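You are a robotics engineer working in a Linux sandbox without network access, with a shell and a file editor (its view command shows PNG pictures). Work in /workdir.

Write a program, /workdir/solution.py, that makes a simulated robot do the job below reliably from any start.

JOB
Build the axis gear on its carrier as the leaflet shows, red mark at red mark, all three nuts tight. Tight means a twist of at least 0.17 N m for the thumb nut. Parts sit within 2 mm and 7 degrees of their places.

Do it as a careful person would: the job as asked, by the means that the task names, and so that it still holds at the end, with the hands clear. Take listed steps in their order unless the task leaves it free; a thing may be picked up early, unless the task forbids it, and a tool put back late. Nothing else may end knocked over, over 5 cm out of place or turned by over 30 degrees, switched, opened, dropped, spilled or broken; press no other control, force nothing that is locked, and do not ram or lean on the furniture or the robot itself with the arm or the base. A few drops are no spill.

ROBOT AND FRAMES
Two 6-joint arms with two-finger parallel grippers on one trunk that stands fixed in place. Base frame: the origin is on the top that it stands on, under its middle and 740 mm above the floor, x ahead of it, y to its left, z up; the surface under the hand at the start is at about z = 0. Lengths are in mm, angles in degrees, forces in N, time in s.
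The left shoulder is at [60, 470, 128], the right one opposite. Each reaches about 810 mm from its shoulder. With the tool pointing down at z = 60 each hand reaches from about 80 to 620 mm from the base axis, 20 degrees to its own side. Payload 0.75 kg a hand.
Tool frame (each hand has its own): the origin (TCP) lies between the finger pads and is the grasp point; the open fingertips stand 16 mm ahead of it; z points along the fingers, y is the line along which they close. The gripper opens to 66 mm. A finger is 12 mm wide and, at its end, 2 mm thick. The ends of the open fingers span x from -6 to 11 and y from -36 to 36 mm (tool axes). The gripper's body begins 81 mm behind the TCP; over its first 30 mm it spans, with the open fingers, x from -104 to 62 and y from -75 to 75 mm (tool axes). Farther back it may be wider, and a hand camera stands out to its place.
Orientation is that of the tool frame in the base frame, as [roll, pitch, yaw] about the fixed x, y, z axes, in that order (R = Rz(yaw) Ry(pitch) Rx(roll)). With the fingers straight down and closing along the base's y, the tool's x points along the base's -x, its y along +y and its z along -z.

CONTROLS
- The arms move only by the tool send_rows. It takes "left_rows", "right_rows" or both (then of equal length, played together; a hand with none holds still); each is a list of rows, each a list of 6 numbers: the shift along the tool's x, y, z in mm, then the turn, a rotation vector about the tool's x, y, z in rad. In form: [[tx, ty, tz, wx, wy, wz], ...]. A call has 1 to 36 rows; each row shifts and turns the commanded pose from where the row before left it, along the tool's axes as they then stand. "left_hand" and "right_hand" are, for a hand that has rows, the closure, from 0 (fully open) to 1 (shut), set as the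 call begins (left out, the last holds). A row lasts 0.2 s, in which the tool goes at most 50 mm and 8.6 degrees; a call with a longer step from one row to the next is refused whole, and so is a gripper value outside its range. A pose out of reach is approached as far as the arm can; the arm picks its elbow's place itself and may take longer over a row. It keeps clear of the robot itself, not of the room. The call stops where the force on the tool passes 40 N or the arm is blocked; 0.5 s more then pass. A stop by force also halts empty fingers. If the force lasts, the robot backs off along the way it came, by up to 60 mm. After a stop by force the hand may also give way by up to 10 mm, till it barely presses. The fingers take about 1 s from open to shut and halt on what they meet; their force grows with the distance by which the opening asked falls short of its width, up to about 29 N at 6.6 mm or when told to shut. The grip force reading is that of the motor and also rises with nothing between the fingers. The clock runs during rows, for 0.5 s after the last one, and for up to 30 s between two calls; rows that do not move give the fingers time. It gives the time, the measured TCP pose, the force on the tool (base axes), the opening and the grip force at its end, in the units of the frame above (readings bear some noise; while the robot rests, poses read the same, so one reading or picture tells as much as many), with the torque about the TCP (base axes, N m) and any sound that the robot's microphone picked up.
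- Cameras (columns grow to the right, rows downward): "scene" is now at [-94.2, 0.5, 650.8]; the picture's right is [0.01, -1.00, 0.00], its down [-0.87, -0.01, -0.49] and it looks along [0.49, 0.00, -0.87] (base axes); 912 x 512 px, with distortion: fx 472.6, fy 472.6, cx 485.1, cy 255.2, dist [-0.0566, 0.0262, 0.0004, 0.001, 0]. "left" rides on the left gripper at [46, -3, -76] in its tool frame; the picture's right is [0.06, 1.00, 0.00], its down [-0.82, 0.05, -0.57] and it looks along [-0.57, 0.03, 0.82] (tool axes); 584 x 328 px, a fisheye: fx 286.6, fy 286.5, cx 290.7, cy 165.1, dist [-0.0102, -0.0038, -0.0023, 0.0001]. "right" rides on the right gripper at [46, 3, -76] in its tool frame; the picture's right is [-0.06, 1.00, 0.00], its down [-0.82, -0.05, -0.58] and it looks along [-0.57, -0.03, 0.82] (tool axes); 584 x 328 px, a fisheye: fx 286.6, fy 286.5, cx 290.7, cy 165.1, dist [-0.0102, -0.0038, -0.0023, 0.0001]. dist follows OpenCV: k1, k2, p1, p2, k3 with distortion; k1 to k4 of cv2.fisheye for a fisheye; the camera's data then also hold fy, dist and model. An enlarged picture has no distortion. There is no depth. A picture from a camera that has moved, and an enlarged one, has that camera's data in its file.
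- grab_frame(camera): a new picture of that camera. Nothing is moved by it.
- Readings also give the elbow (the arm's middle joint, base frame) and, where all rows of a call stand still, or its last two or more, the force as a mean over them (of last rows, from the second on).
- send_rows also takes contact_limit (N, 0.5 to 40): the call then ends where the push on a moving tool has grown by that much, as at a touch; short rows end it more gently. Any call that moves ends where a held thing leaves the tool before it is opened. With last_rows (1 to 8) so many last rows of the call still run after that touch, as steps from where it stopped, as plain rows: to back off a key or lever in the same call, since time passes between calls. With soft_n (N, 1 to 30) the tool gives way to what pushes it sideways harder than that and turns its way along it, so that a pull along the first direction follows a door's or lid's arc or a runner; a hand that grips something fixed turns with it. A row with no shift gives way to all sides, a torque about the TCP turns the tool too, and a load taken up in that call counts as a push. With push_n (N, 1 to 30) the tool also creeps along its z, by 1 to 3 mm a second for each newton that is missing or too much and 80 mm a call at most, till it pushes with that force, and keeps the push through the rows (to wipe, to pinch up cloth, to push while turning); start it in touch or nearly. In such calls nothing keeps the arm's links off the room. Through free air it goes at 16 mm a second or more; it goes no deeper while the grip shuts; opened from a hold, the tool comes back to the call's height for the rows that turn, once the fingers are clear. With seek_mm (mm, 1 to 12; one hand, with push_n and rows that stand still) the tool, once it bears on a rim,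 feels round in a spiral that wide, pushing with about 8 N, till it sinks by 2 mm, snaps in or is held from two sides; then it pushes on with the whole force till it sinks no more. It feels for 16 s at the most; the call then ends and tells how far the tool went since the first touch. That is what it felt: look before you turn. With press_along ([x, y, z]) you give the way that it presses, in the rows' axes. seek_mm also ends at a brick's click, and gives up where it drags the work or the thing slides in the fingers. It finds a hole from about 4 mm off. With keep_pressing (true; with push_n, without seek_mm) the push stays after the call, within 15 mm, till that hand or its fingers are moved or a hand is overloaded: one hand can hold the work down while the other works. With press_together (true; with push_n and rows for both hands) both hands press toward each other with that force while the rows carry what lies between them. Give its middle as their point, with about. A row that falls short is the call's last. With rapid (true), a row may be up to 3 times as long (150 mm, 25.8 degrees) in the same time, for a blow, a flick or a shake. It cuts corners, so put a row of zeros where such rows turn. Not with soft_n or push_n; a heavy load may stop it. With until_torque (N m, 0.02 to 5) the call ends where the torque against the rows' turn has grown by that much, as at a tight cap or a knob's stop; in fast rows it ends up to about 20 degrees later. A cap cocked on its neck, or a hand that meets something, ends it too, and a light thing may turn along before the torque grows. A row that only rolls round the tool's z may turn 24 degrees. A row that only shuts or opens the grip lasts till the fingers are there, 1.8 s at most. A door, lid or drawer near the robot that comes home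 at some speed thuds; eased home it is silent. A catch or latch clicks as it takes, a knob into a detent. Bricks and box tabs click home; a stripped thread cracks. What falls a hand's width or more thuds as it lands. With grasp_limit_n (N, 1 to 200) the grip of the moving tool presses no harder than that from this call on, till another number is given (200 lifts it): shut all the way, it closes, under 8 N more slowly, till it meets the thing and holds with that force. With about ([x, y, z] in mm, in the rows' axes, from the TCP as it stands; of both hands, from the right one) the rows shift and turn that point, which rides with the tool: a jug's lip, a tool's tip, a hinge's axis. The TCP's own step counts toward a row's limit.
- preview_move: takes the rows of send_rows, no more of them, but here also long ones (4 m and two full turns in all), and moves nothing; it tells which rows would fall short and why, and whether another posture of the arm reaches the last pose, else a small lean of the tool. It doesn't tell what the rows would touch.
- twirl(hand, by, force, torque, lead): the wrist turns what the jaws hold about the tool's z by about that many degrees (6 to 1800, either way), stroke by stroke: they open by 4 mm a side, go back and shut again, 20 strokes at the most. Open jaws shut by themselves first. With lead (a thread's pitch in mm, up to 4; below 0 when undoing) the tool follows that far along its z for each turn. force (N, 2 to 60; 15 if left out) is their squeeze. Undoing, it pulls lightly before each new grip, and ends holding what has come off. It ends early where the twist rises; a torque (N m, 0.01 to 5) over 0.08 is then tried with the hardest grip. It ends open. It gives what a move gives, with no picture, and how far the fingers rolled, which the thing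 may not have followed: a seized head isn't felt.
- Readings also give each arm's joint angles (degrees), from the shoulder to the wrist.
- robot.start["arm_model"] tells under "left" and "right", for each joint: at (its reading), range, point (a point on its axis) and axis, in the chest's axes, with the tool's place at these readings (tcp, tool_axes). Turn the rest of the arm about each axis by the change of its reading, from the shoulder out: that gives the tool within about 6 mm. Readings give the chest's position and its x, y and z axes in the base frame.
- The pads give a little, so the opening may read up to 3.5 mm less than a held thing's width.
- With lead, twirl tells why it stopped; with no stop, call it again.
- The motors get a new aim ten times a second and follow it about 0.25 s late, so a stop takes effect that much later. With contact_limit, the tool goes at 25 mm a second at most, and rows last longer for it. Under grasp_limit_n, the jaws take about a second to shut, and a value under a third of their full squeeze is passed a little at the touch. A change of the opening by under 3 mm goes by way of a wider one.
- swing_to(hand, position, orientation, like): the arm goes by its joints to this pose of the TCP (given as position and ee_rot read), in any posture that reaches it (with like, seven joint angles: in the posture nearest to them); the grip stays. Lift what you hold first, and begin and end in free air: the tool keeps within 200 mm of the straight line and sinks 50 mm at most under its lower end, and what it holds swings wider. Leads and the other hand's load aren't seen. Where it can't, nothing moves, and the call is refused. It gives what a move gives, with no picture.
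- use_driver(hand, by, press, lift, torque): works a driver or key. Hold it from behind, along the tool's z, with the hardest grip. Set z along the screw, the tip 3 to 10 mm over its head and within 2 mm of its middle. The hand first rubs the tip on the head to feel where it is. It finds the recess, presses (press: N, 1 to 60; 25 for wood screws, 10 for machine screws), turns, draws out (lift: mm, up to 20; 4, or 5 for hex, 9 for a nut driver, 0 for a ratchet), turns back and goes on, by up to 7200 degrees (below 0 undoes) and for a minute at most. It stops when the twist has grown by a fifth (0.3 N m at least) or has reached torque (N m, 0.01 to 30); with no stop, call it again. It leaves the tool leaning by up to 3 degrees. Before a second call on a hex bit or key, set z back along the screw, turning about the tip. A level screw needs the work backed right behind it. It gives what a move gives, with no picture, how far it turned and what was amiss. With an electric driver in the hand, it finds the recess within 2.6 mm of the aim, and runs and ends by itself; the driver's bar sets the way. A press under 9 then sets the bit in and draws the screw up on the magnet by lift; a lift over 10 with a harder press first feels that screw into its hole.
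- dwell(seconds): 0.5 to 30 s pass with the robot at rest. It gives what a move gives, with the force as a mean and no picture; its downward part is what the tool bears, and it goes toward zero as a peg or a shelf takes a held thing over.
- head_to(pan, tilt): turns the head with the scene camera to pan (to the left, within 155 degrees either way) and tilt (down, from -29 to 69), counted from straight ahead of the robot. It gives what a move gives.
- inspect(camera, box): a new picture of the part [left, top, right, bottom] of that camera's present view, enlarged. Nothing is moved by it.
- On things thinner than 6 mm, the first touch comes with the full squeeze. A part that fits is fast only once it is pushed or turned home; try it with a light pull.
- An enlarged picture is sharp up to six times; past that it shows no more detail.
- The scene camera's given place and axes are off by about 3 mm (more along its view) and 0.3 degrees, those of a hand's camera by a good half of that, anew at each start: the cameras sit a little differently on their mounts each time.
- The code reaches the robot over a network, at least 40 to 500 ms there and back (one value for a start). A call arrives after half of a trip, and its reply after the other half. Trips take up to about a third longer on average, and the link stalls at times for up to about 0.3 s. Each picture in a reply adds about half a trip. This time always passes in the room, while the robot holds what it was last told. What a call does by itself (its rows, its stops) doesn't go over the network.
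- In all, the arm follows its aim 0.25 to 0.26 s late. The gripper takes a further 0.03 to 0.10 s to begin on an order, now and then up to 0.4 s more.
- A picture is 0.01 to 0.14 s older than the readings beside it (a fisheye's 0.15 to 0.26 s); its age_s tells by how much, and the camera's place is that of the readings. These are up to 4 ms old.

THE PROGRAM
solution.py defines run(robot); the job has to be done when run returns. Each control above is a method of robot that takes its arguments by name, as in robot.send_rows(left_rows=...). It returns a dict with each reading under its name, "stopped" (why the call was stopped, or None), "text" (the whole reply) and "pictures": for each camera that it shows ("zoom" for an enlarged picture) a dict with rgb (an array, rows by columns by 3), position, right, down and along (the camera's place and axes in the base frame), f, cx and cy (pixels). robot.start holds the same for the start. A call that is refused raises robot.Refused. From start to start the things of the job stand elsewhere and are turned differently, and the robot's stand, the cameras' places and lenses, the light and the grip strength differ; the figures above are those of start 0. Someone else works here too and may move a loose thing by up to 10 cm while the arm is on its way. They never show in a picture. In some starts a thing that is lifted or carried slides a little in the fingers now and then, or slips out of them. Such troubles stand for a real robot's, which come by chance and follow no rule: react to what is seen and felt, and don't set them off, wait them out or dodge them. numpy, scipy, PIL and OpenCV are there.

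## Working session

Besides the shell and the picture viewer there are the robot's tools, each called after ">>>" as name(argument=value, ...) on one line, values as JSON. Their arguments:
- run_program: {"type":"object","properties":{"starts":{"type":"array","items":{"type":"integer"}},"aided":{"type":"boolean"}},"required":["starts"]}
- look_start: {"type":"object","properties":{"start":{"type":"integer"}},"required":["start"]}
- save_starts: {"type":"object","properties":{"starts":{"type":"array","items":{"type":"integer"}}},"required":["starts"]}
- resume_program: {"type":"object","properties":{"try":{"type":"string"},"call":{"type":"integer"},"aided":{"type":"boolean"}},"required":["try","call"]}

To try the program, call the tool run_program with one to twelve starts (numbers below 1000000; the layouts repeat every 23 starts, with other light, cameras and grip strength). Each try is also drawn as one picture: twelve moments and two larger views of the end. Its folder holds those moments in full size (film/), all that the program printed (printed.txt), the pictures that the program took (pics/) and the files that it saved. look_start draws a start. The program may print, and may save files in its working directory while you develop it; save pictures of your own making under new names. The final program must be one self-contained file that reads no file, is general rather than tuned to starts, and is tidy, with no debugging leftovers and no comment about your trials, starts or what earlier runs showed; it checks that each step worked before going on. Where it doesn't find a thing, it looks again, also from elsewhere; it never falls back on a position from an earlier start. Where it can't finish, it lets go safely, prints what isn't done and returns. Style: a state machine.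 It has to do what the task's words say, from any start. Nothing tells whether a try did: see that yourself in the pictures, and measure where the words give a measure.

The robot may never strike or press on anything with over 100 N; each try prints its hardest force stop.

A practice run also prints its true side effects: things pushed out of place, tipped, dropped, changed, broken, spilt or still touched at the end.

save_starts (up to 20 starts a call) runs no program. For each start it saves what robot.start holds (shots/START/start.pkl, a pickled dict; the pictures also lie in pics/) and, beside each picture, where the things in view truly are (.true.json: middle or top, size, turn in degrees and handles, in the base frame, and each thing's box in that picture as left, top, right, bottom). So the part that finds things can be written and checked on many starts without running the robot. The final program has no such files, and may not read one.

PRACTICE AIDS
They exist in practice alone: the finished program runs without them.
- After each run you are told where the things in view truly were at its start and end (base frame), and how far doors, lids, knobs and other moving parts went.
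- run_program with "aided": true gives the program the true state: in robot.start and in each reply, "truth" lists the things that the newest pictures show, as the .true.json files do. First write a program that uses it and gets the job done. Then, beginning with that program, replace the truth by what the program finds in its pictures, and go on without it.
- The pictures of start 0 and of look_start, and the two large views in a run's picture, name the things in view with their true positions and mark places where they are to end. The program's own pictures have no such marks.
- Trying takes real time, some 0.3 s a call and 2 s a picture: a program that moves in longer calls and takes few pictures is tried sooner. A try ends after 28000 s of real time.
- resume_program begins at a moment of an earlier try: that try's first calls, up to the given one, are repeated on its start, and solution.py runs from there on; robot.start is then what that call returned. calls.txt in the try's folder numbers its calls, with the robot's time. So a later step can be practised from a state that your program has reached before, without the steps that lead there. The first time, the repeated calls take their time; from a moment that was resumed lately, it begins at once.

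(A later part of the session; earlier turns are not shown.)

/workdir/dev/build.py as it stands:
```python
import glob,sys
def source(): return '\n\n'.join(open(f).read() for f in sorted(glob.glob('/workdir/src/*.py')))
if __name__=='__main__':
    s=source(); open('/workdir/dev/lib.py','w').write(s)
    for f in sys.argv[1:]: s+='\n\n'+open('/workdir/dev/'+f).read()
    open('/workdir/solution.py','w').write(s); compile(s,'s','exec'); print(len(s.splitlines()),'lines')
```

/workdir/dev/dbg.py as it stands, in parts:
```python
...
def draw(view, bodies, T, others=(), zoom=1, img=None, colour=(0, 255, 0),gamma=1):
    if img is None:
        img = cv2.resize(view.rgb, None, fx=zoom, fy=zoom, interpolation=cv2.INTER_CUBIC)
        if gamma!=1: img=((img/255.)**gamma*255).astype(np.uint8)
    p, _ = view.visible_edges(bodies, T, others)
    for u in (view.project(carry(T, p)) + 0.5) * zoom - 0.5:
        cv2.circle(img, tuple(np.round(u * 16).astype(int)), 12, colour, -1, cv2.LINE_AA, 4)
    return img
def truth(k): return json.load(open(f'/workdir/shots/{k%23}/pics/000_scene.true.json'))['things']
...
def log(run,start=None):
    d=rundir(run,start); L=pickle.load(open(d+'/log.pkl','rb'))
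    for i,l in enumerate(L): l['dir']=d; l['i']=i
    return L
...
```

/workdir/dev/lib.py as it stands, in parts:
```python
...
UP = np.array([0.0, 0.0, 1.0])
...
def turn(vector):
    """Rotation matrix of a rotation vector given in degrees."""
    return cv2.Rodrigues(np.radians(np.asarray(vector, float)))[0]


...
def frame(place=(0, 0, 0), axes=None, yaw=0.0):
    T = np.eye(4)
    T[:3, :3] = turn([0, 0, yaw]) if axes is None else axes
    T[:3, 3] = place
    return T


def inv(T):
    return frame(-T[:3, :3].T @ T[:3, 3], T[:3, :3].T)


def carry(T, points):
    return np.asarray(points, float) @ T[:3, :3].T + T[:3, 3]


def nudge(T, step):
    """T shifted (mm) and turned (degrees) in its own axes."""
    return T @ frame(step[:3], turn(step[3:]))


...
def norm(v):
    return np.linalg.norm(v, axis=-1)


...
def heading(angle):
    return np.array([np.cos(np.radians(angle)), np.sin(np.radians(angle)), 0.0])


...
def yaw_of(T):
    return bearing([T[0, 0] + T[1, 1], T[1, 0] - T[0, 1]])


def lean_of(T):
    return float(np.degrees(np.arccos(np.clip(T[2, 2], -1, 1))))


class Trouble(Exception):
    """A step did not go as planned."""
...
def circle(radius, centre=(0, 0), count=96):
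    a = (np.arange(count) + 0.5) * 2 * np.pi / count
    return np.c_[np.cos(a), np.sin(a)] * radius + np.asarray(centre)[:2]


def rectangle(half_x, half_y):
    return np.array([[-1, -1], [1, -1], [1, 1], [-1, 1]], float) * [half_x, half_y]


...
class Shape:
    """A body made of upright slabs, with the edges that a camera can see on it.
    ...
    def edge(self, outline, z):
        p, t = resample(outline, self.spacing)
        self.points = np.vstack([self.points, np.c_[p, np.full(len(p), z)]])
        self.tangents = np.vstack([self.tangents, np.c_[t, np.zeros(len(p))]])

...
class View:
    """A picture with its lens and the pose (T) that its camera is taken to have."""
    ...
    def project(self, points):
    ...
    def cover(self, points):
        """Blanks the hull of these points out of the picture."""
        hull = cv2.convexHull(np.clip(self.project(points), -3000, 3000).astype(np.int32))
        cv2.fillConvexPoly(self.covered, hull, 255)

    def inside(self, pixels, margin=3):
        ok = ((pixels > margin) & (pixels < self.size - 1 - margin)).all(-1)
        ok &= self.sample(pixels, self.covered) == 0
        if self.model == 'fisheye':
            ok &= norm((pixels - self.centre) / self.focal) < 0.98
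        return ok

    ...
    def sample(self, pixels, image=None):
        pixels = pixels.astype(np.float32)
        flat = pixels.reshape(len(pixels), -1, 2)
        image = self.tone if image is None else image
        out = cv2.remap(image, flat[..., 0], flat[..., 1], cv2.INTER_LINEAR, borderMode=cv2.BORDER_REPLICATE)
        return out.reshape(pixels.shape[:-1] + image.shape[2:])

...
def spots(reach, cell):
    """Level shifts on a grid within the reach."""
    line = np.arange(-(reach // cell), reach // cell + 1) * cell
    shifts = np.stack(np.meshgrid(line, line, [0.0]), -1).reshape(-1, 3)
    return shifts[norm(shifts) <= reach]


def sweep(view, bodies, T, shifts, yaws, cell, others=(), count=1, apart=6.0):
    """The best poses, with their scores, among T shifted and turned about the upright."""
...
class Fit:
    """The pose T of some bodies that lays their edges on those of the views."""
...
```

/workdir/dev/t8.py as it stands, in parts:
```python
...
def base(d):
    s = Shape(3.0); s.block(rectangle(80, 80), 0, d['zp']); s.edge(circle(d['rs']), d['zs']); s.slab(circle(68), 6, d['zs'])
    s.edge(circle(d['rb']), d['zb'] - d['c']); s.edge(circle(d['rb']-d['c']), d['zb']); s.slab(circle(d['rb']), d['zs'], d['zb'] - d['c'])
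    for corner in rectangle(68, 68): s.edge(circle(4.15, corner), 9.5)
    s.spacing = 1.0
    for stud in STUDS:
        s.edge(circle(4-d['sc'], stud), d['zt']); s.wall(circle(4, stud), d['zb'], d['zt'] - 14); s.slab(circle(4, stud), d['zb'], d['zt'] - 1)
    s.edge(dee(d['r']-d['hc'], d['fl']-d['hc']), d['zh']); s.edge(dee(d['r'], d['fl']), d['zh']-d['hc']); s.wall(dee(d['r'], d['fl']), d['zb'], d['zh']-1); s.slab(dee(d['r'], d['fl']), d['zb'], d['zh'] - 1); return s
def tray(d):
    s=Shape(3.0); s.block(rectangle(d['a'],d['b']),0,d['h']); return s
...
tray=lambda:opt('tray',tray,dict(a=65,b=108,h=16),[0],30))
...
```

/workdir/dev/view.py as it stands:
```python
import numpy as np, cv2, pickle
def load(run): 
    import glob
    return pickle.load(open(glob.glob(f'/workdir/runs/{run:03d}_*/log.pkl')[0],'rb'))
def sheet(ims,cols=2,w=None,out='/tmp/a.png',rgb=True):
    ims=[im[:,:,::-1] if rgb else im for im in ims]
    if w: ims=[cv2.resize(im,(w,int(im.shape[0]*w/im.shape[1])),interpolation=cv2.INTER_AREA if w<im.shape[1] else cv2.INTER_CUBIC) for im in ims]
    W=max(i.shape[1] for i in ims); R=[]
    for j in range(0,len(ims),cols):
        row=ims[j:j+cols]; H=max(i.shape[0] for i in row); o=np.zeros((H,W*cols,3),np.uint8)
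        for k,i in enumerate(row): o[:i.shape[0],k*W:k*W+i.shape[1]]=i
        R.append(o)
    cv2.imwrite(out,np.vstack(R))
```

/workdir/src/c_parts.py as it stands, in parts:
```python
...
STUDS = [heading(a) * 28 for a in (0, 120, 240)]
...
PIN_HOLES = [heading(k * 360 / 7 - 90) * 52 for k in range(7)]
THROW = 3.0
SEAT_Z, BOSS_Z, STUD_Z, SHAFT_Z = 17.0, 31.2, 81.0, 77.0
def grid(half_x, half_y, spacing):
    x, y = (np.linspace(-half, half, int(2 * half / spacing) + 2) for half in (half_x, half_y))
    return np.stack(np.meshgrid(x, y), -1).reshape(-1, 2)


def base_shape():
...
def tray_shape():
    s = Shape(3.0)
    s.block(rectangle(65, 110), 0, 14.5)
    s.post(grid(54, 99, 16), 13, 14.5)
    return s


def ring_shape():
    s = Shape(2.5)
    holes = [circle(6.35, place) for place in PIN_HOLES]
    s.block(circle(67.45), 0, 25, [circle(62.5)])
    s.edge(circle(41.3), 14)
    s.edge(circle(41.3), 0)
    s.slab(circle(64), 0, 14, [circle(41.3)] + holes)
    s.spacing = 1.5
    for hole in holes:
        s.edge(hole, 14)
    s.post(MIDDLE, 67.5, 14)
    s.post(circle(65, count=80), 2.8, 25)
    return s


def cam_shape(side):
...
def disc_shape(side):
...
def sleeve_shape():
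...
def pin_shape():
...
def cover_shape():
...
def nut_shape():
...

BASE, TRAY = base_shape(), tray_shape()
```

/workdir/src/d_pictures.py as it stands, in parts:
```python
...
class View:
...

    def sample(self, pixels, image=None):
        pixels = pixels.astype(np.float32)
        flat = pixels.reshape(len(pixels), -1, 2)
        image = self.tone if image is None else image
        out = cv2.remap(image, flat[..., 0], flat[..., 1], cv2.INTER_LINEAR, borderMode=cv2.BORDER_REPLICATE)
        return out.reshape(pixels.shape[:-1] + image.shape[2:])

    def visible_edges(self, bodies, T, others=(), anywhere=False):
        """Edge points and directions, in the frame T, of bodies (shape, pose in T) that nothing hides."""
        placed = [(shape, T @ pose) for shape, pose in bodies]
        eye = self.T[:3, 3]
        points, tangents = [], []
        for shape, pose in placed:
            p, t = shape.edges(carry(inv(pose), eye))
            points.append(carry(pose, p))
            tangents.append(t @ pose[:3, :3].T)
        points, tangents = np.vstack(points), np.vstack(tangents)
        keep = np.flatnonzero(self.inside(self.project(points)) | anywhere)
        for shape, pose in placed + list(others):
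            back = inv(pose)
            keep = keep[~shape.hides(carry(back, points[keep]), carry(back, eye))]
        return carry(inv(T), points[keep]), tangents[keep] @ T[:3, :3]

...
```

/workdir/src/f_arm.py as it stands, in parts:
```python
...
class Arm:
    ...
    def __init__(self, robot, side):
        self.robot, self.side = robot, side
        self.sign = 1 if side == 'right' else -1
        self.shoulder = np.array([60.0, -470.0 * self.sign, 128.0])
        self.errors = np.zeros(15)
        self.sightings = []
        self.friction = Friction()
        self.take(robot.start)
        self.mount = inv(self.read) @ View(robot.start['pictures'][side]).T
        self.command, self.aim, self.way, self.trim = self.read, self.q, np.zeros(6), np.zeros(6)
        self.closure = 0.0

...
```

View /tmp/a.png

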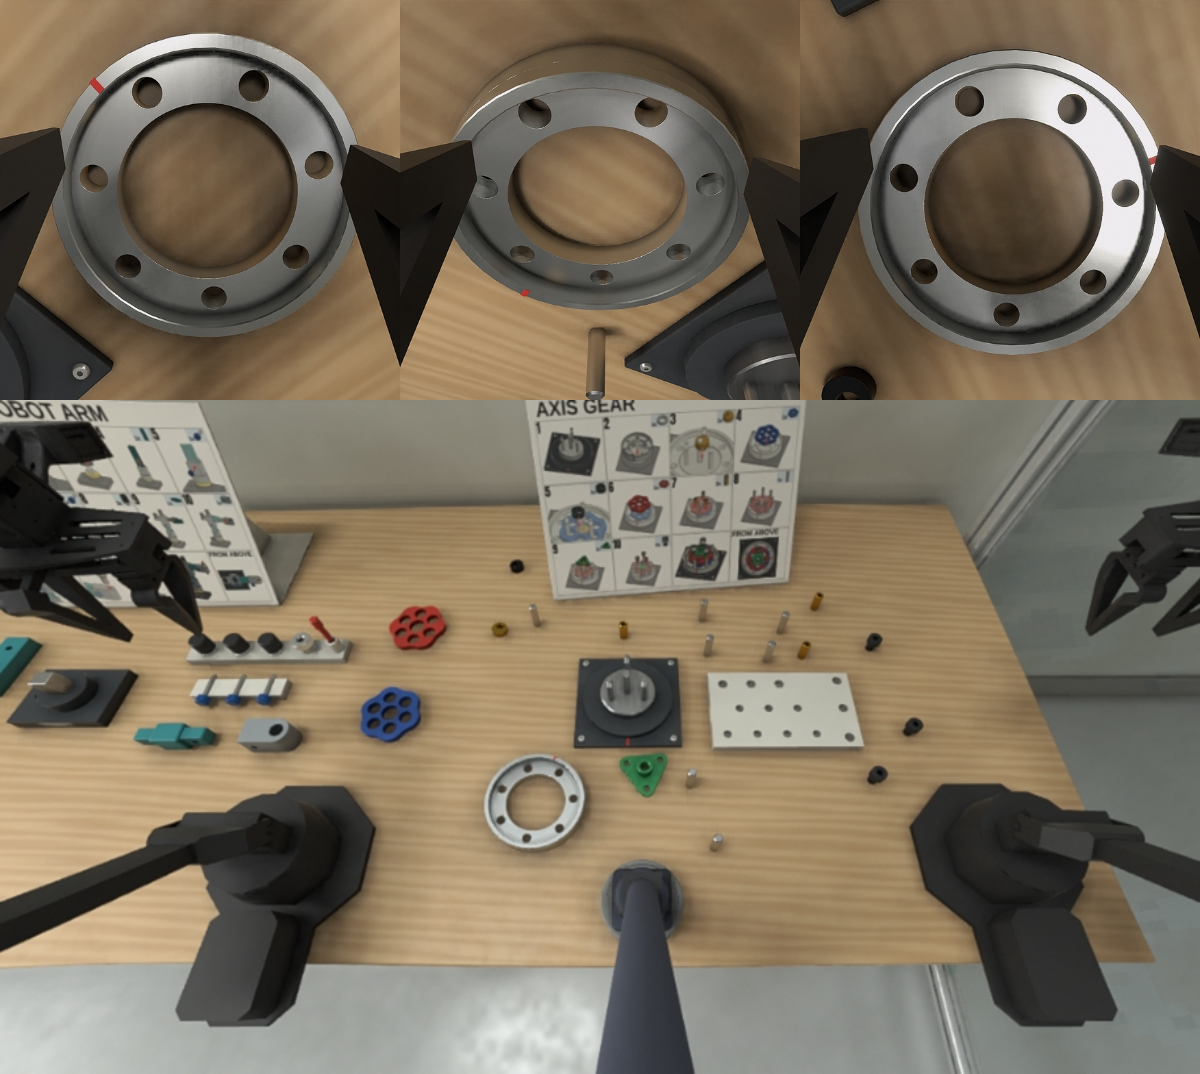

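```bash
cd /workdir; python - <<'E'
import re
p='src/c_parts.py'; s=open(p).read()
s=s.replace('''def ring_shape():''','''def leaflet_shape():
    s = Shape(6.0)
    s.edge(rectangle(148.5, 207.5) + [148.5, 0], 0)
    return s


def ring_shape():''')
s=s.replace('''BASE, TRAY = base_shape(), tray_shape()
''','''class Kind:
    """A sort of part. Its colour shows on the face (radius, height); it looks the same every period degrees."""

    def __init__(self, name, shape, colour, face, period=0.0):
        self.name, self.shape, self.colour, self.period = name, shape, colour, period
        self.face = np.c_[circle(face[0], count=12), np.full(12, face[1])]
        self.radius, self.height = norm(shape.points[:, :2]).max(), shape.points[:, 2].max()
        self.body = [(shape, np.eye(4))]


BASE = Kind('base', base_shape(), 'black', (55, SEAT_Z), 360)
TRAY = Kind('tray', tray_shape(), 'grey', (40, 14.5), 180)
LEAFLET = Kind('leaflet', leaflet_shape(), 'grey', (1, 0), 360)
RING = Kind('ring', ring_shape(), 'grey', (44, 14), 360 / 7)
GOLD_CAM = Kind('gold cam', cam_shape(-1), 'gold', (11.3, 9.8), 360)
BLACK_CAM = Kind('black cam', cam_shape(1), 'black', (11.3, 9.8), 360)
BLUE_DISC = Kind('blue disc', disc_shape(-1), 'blue', (15.5, 10), 60)
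RED_DISC = Kind('red disc', disc_shape(1), 'red', (15.5, 10), 60)
SLEEVE = Kind('sleeve', sleeve_shape(), 'gold', (5.6, 34))
PIN = Kind('pin', pin_shape(), 'grey', (2.8, 48))
COVER = Kind('cover', cover_shape(), 'green', (9, 21), 120)
NUT = Kind('thumb nut', nut_shape(), 'black', (8, 28))

# The leaflet's steps: each part with its seat in the base's frame.
STEPS = ([(RING, UP * SEAT_Z),
          (GOLD_CAM, [0, -THROW, BOSS_Z]), (BLUE_DISC, [0, -THROW, BOSS_Z]),
          (BLACK_CAM, [0, THROW, BOSS_Z + 10]), (RED_DISC, [0, THROW, BOSS_Z + 10])]
         + [(SLEEVE, stud + UP * BOSS_Z) for stud in STUDS]
         + [(PIN, hole + UP * SEAT_Z) for hole in PIN_HOLES]
         + [(COVER, UP * 65.2)]
         + [(NUT, stud + UP * 70.5) for stud in STUDS])
''')
open(p,'w').write(s)
E
cat > src/e_room.py <<'E'
# ---------------------------------------------------------------- the table and what stands on it

HUES = {'wood': (0, 0), 'grey': (-0.18, 0.27), 'gold': (0.09, -0.74), 'blue': (-0.61, 0.84),
        'red': (0.93, 0.15), 'green': (-1.05, -0.24)}
COLOURS = [*HUES, 'black']
SHOULDERS = {'left': np.array([60.0, 470.0, 128.0]), 'right': np.array([60.0, -470.0, 128.0])}
OWN_POSTS = np.array([[x, y, radius, top] for x, y, _ in SHOULDERS.values() for radius, top in ((112, 13), (73, 175))]
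                     + [[0, 0, 56, 12], [0, 0, 46, 92], [0, 0, 24, 700]])
TRAY_FLOOR = 4.0


def level(points, z=0.0):
    return np.c_[points[:, :2], np.full(len(points), z)]


def upright(T, z=None):
    """T stood straight, at the height z if that is given."""
    return frame([T[0, 3], T[1, 3], T[2, 3] if z is None else z], yaw=yaw_of(T))


def tints(rgb, wood):
    """Red and blue against green, and brightness: logarithms, counted from the colour of the wood."""
    shade = np.log((rgb + 4.0) / (wood + 4.0))
    return shade[..., [0, 2]] - shade[..., 1:2], shade[..., 1]


def colour_map(view, wood):
    """For each pixel the number of its colour."""
    hue, light = tints(cv2.GaussianBlur(view.rgb.astype(np.float32), (0, 0), 1.0), wood)
    numbers = np.argmin([norm(hue - known) for known in HUES.values()], 0)
    return np.where((numbers == COLOURS.index('grey')) & (light < -0.8), COLOURS.index('black'), numbers)


def coloured(view, colour, points):
    """How much each point shows that colour, from 0 to 1."""
    pixels = view.project(points)
    return view.sample(pixels, (view.colours == COLOURS.index(colour)).astype(np.float32)) * view.inside(pixels)


def turned_to_mark(views, T):
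    """The ring's pose turned by whole holes so that its red mark lies at -x, and how plain the mark is."""
    marks = np.array([heading(180 + a) * 65 + UP * 25 for a in np.arange(-2.5, 2.6, 0.5)])
    poses = [nudge(T, [0, 0, 0, 0, 0, k * RING.period]) for k in range(7)]
    redness = np.zeros(7)
    for view in views:
        pixels = view.project(np.array([carry(pose, marks) for pose in poses]))
        rgb = view.sample(pixels, view.rgb).astype(float) + 4
        red = np.log(rgb[..., 0] * rgb[..., 2] / rgb[..., 1] ** 2)
        redness = np.maximum(redness, ((red - np.median(red)) * view.inside(pixels)).max(1))
    return poses[redness.argmax()], np.diff(np.sort(redness))[-1]


class Thing:
    """A thing of a kind at its pose T."""

    def __init__(self, kind, T, score=1.0):
        self.kind, self.T, self.score = kind, T, score

    @property
    def place(self):
        return self.T[:3, 3]

    @property
    def middle(self):
        return carry(self.T, UP * self.kind.height / 2)

    @property
    def hull(self):
        return carry(self.T, self.kind.shape.points)

    @property
    def posts(self):
        if self.kind is LEAFLET:
            points = carry(self.T, level(grid(148.5, 207.5, 20) + [148.5, 0]))
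            return np.c_[points[:, :2], np.full(len(points), 10.0), points[:, 2] + 10]
        if lean_of(self.T) > 30:
            points = carry(self.T, np.outer(np.linspace(0.1, 0.9, 7), UP * self.kind.height))
            return np.c_[points[:, :2], np.full(7, self.kind.radius), points[:, 2] + self.kind.radius]
        own = self.kind.shape.posts
        tops = carry(self.T, own[:, [0, 1, 3]])
        return np.c_[tops[:, :2], own[:, 2], tops[:, 2]]


class Room:
    """What is known of the table: the base, the fixed things, the loose parts and those built in."""

    def __init__(self):
        self.base = None
        self.fixtures, self.loose, self.built = [], [], []
        self.strangers = np.zeros((0, 4))

    @property
    def things(self):
        return [self.base] + self.fixtures + self.loose + self.built

    def posts(self, without=None):
        return np.vstack([OWN_POSTS, self.strangers] + [thing.posts for thing in self.things if thing is not without])

    def floor(self, place):
        """The height at which a part stands at that place."""
        trays = [thing for thing in self.fixtures if thing.kind is TRAY]
        return TRAY_FLOOR * any((np.abs(carry(inv(tray.T), place)[:2]) < [60, 105]).all() for tray in trays)

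    def screens(self, place, reach, without=None):
        """The bodies near a place, which may hide what is looked for there."""
        return [(thing.kind.shape, thing.T) for thing in self.things
                if thing is not without and norm(thing.place[:2] - place[:2]) < reach + thing.kind.radius]

    def assembly(self):
        """The base with the parts built in, as bodies in its frame."""
        return BASE.body + [(thing.kind.shape, inv(self.base.T) @ thing.T) for thing in self.built]


class Survey:
    """Finds the things on the table in a whole picture of the scene camera and enlarged tiles of it."""
    TILES = [np.array([x, y, 15.0]) for x in (120, 300, 510) for y in (-400, -135, 135, 400)]
    TABLE = level(grid(345, 600, 1.5) + [315, 0])

    def __init__(self, room, whole, tiles):
        self.room, self.whole, self.tiles = room, whole, tiles
        self.wood = np.median(whole.sample(whole.project(level(grid(200, 400, 15) + [300, 0])), whole.rgb), 0)
        for view in [whole] + tiles:
            view.colours = colour_map(view, self.wood)
        self.find_base()
        off_middle = [np.abs(view.project(self.TABLE + UP * 15) / view.size - 0.5).max(1) for view in tiles]
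        self.nearest = np.argmin(off_middle, 0)

    def find_base(self):
        """Finds the base, and mends the camera's pose by it."""
        room = self.room
        if room.base is None:
            found = sweep(self.whole, BASE.body, frame([290, 0, 0]), spots(240, 4), range(-18, 19, 6), 4)
            start = Fit([self.whole], BASE.body, found[0][1], [5, 5, 4, 0.3, 0.3, 5], widths=(4, 2, 1)).T
        else:
            start = room.base.T
        fit = Fit(self.tiles, BASE.body if room.base is None else room.assembly(), start, [5, 5, 4, 0.3, 0.3, 5],
                  widths=(4, 2, 1, 0.5))
        if fit.share < 0.3:
            raise Trouble('the base is not to be seen')
        room.base = room.base or Thing(BASE, upright(fit.T, 0))
        for view in [self.whole] + self.tiles:
            view.T = room.base.T @ inv(fit.T) @ view.T

    def find_fixtures(self):
        self.room.fixtures = []
        beside = frame(self.room.base.place + [0, -240, 0])
        for score, T in sweep(self.whole, TRAY.body, beside, spots(120, 4), range(-24, 25, 3), 4):
            fit = Fit(self.tiles, TRAY.body, T, [5, 5, 0.3, 0.1, 0.1, 5], widths=(4, 2, 1))
            if fit.share > 0.3:
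                self.room.fixtures.append(Thing(TRAY, upright(fit.T, 0), fit.share))
        leaning = frame([520, 0, 2], turn([0, -63, 0]))
        for side in (0, 750):
            shifts = level(grid(110, 330, 7) + [0, side])
            for score, T in sweep(self.whole, LEAFLET.body, leaning, shifts, range(-24, 25, 3), 7):
                fit = Fit([self.whole], LEAFLET.body, T, [3, 9, 9, 4, 2, 2], widths=(8, 4, 2))
                self.room.fixtures.append(Thing(LEAFLET, fit.T, score))

    def candidates(self, kind):
        """Everything that looks like a standing part of this kind."""
        found = []
        coarse = 3 if kind.radius > 30 else 1.5
        yaws = np.arange(0, kind.period, min(30.0, 200 / kind.radius)) if kind.period else [0]
        for number, view in enumerate(self.tiles):
            places = self.TABLE[self.nearest == number][::1 if coarse < 2 else 3]
            places = places[norm(places - self.room.base.place) > 80]
            places = places[coloured(view, kind.colour, places[:, None] + kind.face[::2]).mean(1) > 0.55]
            if len(places) == 0:
                continue
            for score, T in sweep(view, kind.body, frame(), places, yaws, coarse, count=8, apart=kind.radius * 1.5):
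                if score > 0.2:
                    found += self.closer(view, kind, upright(T, self.room.floor(T[:3, 3])), yaws)
        return found

    def closer(self, view, kind, T, yaws):
        near = sweep(view, kind.body, T, spots(6, 1), [0] if kind.radius > 30 else yaws, 1)
        if not near:
            return []
        fit = Fit([view], kind.body, near[0][1], [3, 3, 0.3, 0.1, 0.1, 8 if kind.period else 0.01], widths=(1.5, 0.7))
        T = upright(fit.T, T[2, 3])
        score = sweep(view, kind.body, T, spots(0, 1), [0], 1)
        if not score or score[0][0] < 0.4 or coloured(view, kind.colour, carry(T, kind.face)).mean() < 0.5:
            return []
        return [Thing(kind, turned_to_mark([view], T)[0] if kind is RING else T, score[0][0])]

    def find_parts(self, wanted):
        """The loose parts: for each kind as many as are wanted, the plainest first."""
        found = [thing for kind in dict.fromkeys(wanted) for thing in self.candidates(kind)]
        room = self.room
        room.loose = []
        for thing in sorted(found, key=lambda thing: -thing.score):
            taken = [other for other in room.loose if other.kind is thing.kind]
            clash = any(norm(thing.place - other.place) < thing.kind.radius + other.kind.radius - 4
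                        for other in room.loose)
            if len(taken) < wanted.count(thing.kind) and not clash:
                room.loose.append(thing)
        return found

    def find_strangers(self):
        """Posts for whatever else is not wood, as tall as the picture allows."""
        view = self.whole
        for thing in self.room.things:
            view.cover(np.vstack([thing.hull + shift for shift in spots(7, 7)]))
        for x, y, radius, top in OWN_POSTS:
            view.cover(np.vstack([level(circle(radius + 12, (x, y)), z) for z in (0, min(top, 300))]))
        places = level(grid(290, 600, 9) + [330, 0])
        heights = np.arange(0, 91, 6)
        pixels = view.project(places[:, None] + heights[:, None] * UP)
        solid = (coloured(view, 'wood', places[:, None] + heights[:, None] * UP) < 0.5) & view.inside(pixels)
        tops = np.cumprod(solid, 1).sum(1) * 6.0
        self.room.strangers = np.c_[places[:, :2], np.full(len(places), 7.0), tops][tops > 6]
E
sed -i 's/self.shoulder = np.array(\[60.0, -470.0 \* self.sign, 128.0\])/self.shoulder = SHOULDERS[side]/' src/f_arm.py
cd dev; python build.py; cat > t12.py <<'E'
from dbg import *
import time,sys
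NAMES={'pin ring':'ring','ring pin':'pin','roller sleeve':'sleeve','carrier cover':'cover'}
ims=[]
for k in map(int,sys.argv[1:]):
    P=pickle.load(open(f'/workdir/runs/009_start{k}/pics.pkl','rb')); V=[View(p) for p in P]
    t=time.time(); room=Room(); S=Survey(room,V[0],V[1:]); t1=time.time(); S.find_fixtures(); t2=time.time(); found=S.find_parts([s[0] for s in STEPS]); t3=time.time(); S.find_strangers()
    T=[(NAMES.get(th['name'],th['name']),np.array(th['centre'][:2])) for th in truth(k)]
    bad=[(th.kind.name,th.place.round(),round(th.score,2)) for th in room.loose if th.kind is not NUT and min([norm(th.place[:2]-c) for n,c in T if n==th.kind.name]+[99])>12]
    rej=[(th.kind.name,round(th.score,2)) for th in found if min(norm(th.place-o.place) for o in room.loose if o.kind is th.kind)>3] if len(room.loose)==19 else None
    print(k,len(room.loose),'times %.0f %.0f %.0f'%(t1-t,t2-t1,t3-t2),'min',round(min(th.score for th in room.loose),2),'nuts',[round(th.score,2) for th in room.loose if th.kind is NUT],'bad',bad,'rej',rej,[(round(f.score,2),f.place.round(),round(lean_of(f.T))) for f in room.fixtures])
    img=V[0].rgb.copy(); V[0].covered[:]=0
    for th in room.things: img=draw(V[0],th.kind.body,th.T,img=img,colour=(255,0,255) if th.kind is NUT else (0,255,0))
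    for x,y,r,top in room.strangers: cv2.circle(img,tuple(V[0].project(np.array([x,y,0])).astype(int)),1,(255,int(255-top*2.6),0),-1)
    ims.append(img)
sheet(ims,2)
E
python t12.py 0 3 5 8 2>&1 | tail
```

```text
939 lines
  File "/workdir/dev/lib.py", line 685, in candidates
    places = places[coloured(view, kind.colour, places[:, None] + kind.face[::2]).mean(1) > 0.55]
                    ~~~~~~~~^^^^^^^^^^^^^^^^^^^^^^^^^^^^^^^^^^^^^^^^^^^^^^^^^^^^^
  File "/workdir/dev/lib.py", line 556, in coloured
    return view.sample(pixels, (view.colours == COLOURS.index(colour)).astype(np.float32)) * view.inside(pixels)
           ~~~~~~~~~~~^^^^^^^^^^^^^^^^^^^^^^^^^^^^^^^^^^^^^^^^^^^^^^^^^^^^^^^^^^^^^^^^^^^^
  File "/workdir/dev/lib.py", line 399, in sample
    out = cv2.remap(image, flat[..., 0], flat[..., 1], cv2.INTER_LINEAR, borderMode=cv2.BORDER_REPLICATE)
cv2.error: OpenCV(4.12.0) /io/opencv/modules/imgproc/src/imgwarp.cpp:1713: error: (-215:Assertion failed) dst.cols < SHRT_MAX && dst.rows < SHRT_MAX && src.cols < SHRT_MAX && src.rows < SHRT_MAX in function 'remap'
```

View /tmp/a.png

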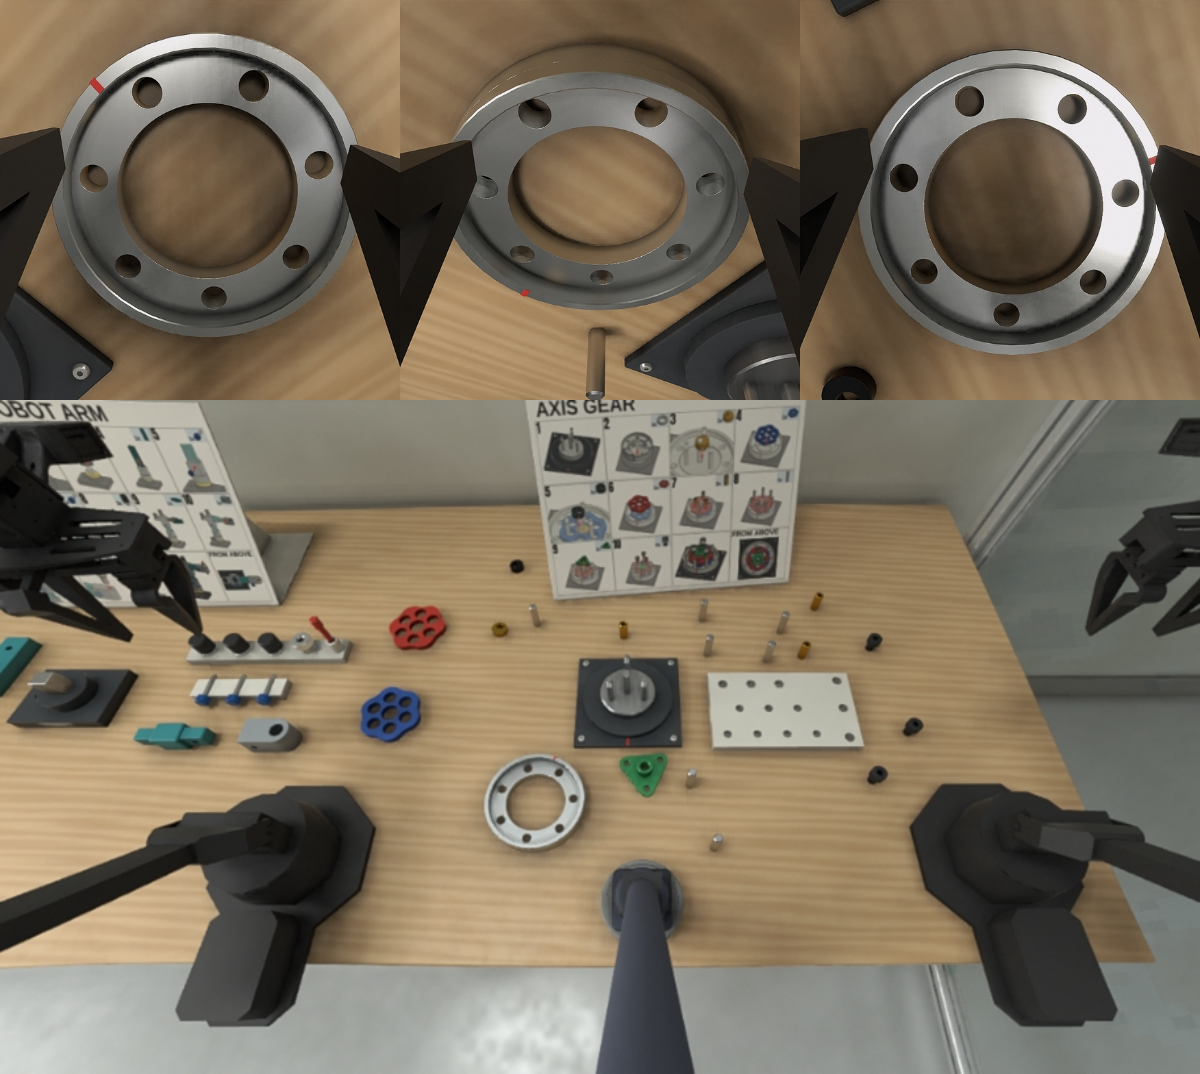

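```bash
cd /workdir; python - <<'E'
p='src/d_pictures.py'; s=open(p).read()
old=s[s.index("    def sample(self"):s.index("    def visible_edges")]
new='''    def sample(self, pixels, image=None):
        image = self.tone if image is None else image
        count = pixels.size // 2
        rows = np.zeros((count // 1024 + 1, 1024, 2), np.float32)
        rows.reshape(-1, 2)[:count] = pixels.reshape(-1, 2)
        out = cv2.remap(image, rows, None, cv2.INTER_LINEAR, borderMode=cv2.BORDER_REPLICATE)
        return out.reshape(-1, *image.shape[2:])[:count].reshape(pixels.shape[:-1] + image.shape[2:])

'''
s=s.replace(old,new); open(p,'w').write(s)
p='src/e_room.py'; s=open(p).read()
s=s.replace('''        self.nearest = np.argmin(off_middle, 0)
''','''        self.nearest = np.where(np.min(off_middle, 0) < 0.5, np.argmin(off_middle, 0), -1)
''')
open(p,'w').write(s)
E
cd dev; python build.py; python t12.py 0 3 5 8 2>&1 | tail
```

```text
940 lines
0 19 times 3 3 22 min 0.66 nuts [np.float64(0.79), np.float64(0.78), np.float64(0.76)] bad [] rej [('black cam', np.float64(0.42)), ('black cam', np.float64(0.41))] [(0.83, array([ 282., -261.,    0.]), 0), (np.float64(0.46), array([520., -51.,   5.]), 63), (np.float64(0.25), array([510., 814.,   4.]), 61)]
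3 19 times 3 3 23 min 0.67 nuts [np.float64(0.82), np.float64(0.8), np.float64(0.79)] bad [] rej [('black cam', np.float64(0.44)), ('thumb nut', np.float64(0.42))] [(0.84, array([ 288., -220.,    0.]), 0), (np.float64(0.56), array([536., -59.,   9.]), 62), (np.float64(0.36), array([516., 848.,   6.]), 60)]
5 19 times 3 3 22 min 0.63 nuts [np.float64(0.8), np.float64(0.79), np.float64(0.64)] bad [] rej [('black cam', np.float64(0.42)), ('black cam', np.float64(0.46)), ('sleeve', np.float64(0.41)), ('pin', np.float64(0.46))] [(0.84, array([ 279., -210.,    0.]), 0), (np.float64(0.57), array([526.,  27.,   9.]), 62), (np.float64(0.36), array([487., 429.,   2.]), 63)]
8 19 times 3 3 24 min 0.65 nuts [np.float64(0.79), np.float64(0.79), np.float64(0.65)] bad [] rej [('black cam', np.float64(0.46)), ('pin', np.float64(0.45))] [(0.86, array([ 283., -209.,    0.]), 0), (np.float64(0.77), array([505.,  28.,  12.]), 61), (np.float64(0.44), array([523., 856.,   5.]), 61)]
```

View /tmp/a.png

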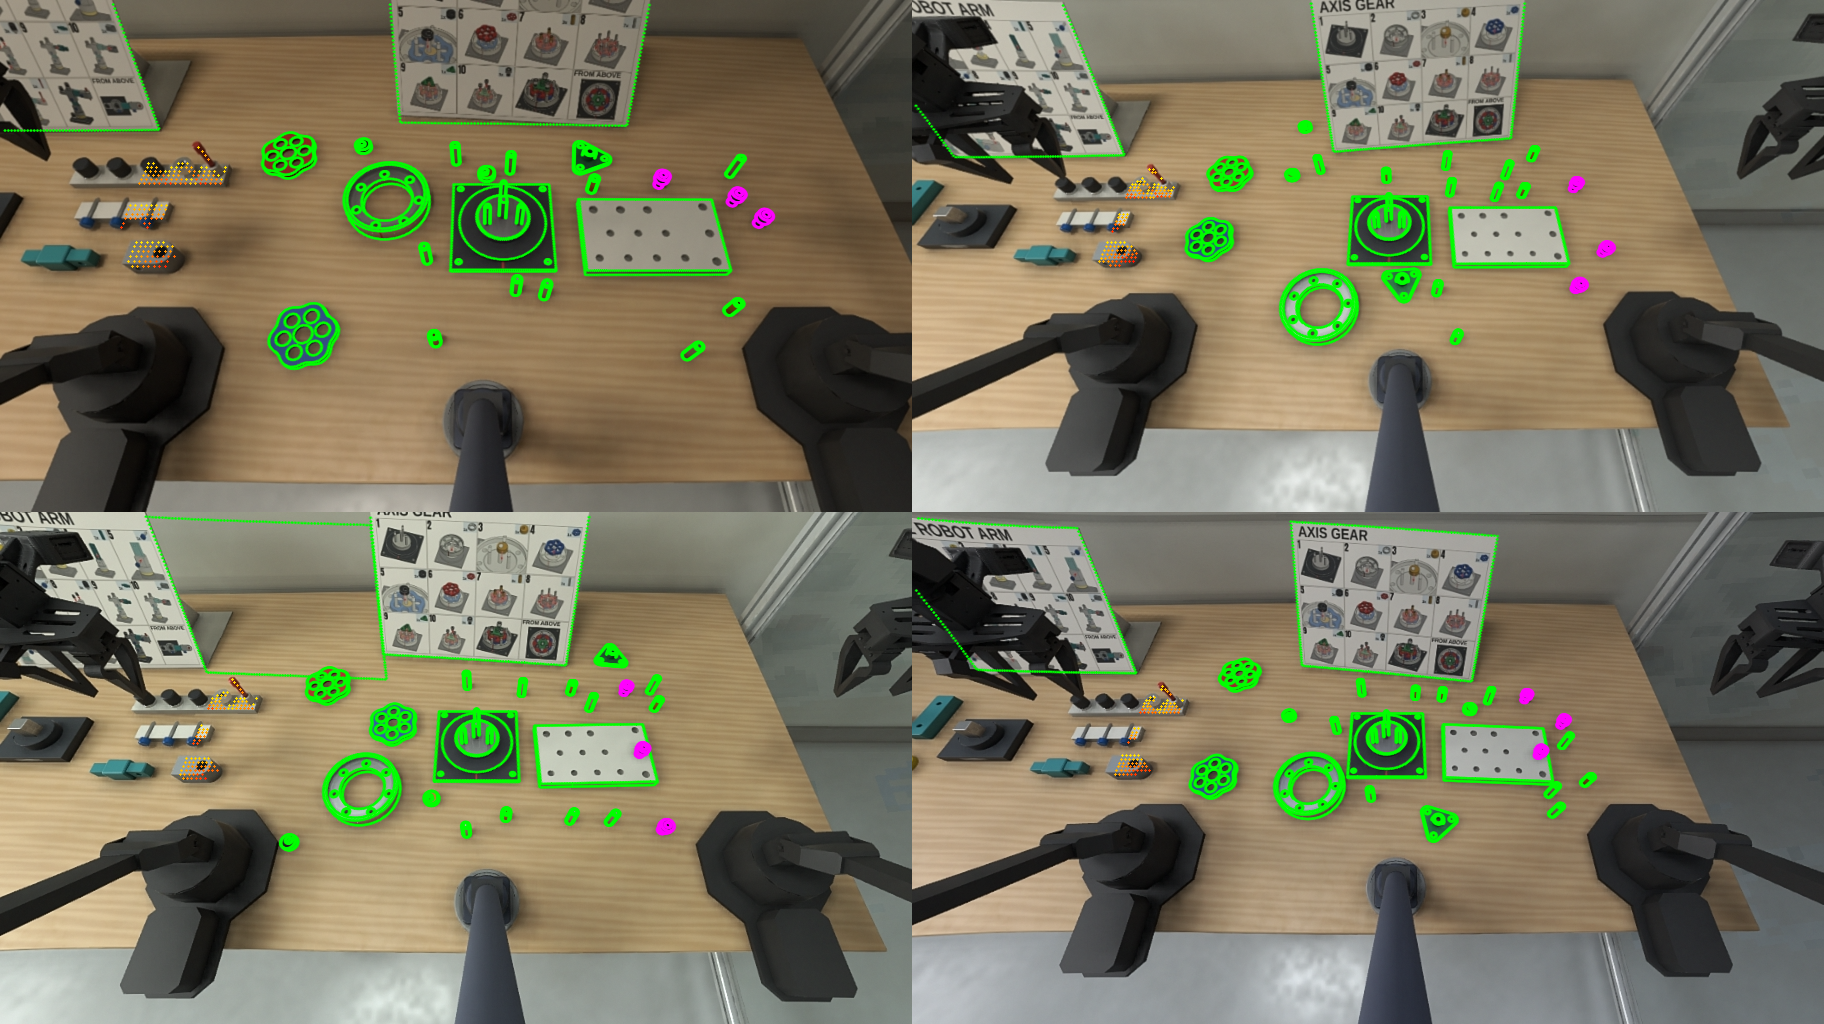

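```bash
cd /workdir; python - <<'E'
p='src/e_room.py'; s=open(p).read()
old=s[s.index("        for side in (0, 750):"):s.index("    def candidates")]
new='''        for score, T in sweep(self.whole, LEAFLET.body, leaning, level(grid(110, 280, 7)), range(-24, 25, 3), 7):
            fit = Fit([self.whole], LEAFLET.body, T, [3, 9, 9, 4, 2, 2], widths=(8, 4, 2))
            self.room.fixtures.append(Thing(LEAFLET, fit.T, score))

'''
s=s.replace(old,new).replace("score[0][0] < 0.4 or","score[0][0] < 0.45 or")
open(p,'w').write(s)
E
cd dev; python build.py; (python t12.py 1 2 4 6 > /tmp/o1 2>&1 &  python t12.py 7 9 10 11 > /tmp/o2 2>&1; wait); cat /tmp/o1 /tmp/o2 | sed 's/np.float64//g' | cut -c1-330; head -8 ../runs/011_start0/calls.txt | cut -c1-250; tail -3 ../runs/011_start0/calls.txt | cut -c1-200
```

```text
938 lines
1 19 times 3 2 23 min 0.62 nuts [(0.79), (0.78), (0.63)] bad [] rej [('pin', (0.46)), ('pin', (0.45)), ('pin', (0.46)), ('pin', (0.45))] [(0.77, array([ 290., -162.,    0.]), 0), ((0.57), array([531., 117.,   8.]), 62)]
2 19 times 4 2 23 min 0.62 nuts [(0.79), (0.78), (0.77)] bad [] rej [('pin', (0.48)), ('pin', (0.46)), ('pin', (0.45))] [(0.75, array([ 232., -159.,    0.]), 0), ((0.54), array([481.,  41.,  10.]), 62)]
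4 19 times 3 2 23 min 0.67 nuts [(0.79), (0.78), (0.78)] bad [] rej [('sleeve', (0.5)), ('pin', (0.45)), ('pin', (0.5)), ('pin', (0.46)), ('pin', (0.46))] [(0.76, array([ 233., -165.,    0.]), 0), ((0.77), array([506.,  85.,  11.]), 61)]
6 19 times 3 2 26 min 0.65 nuts [(0.79), (0.78), (0.76)] bad [] rej [('pin', (0.45))] [(0.82, array([ 285., -317.,    0.]), 0), ((0.48), array([498., -50.,   7.]), 62)]
7 19 times 3 2 25 min 0.55 nuts [(0.81), (0.81), (0.8)] bad [] rej [('pin', (0.45)), ('pin', (0.49)), ('pin', (0.48)), ('pin', (0.48)), ('pin', (0.46)), ('pin', (0.47))] [(0.73, array([ 235., -168.,    0.]), 0), ((0.73), array([483.,  43.,  12.]), 61)]
9 19 times 4 2 20 min 0.62 nuts [(0.81), (0.79), (0.62)] bad [] rej [('black cam', (0.5))] [(0.81, array([ 272., -189.,    0.]), 0), ((0.59), array([511.,  -6.,  10.]), 62)]
10 19 times 3 2 20 min 0.72 nuts [(0.78), (0.77), (0.77)] bad [] rej [('black cam', (0.46)), ('thumb nut', (0.45))] [(0.87, array([ 278., -268.,    0.]), 0), ((0.52), array([546., -39.,   8.]), 63)]
11 19 times 3 2 21 min 0.67 nuts [(0.79), (0.79), (0.78)] bad [] rej [] [(0.86, array([ 286., -209.,    0.]), 0), ((0.55), array([538., -39.,   8.]), 62)]
1 3.3 s send_rows
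2 5.5 s send_rows
3 5.7 s grab_frame
4 6.7 s inspect
5 10.7 s send_rows
6 10.8 s inspect
7 14.0 s send_rows
8 14.1 s inspect
131 306.0 s send_rows
132 306.1 s inspect
133 311.8 s send_rows
```

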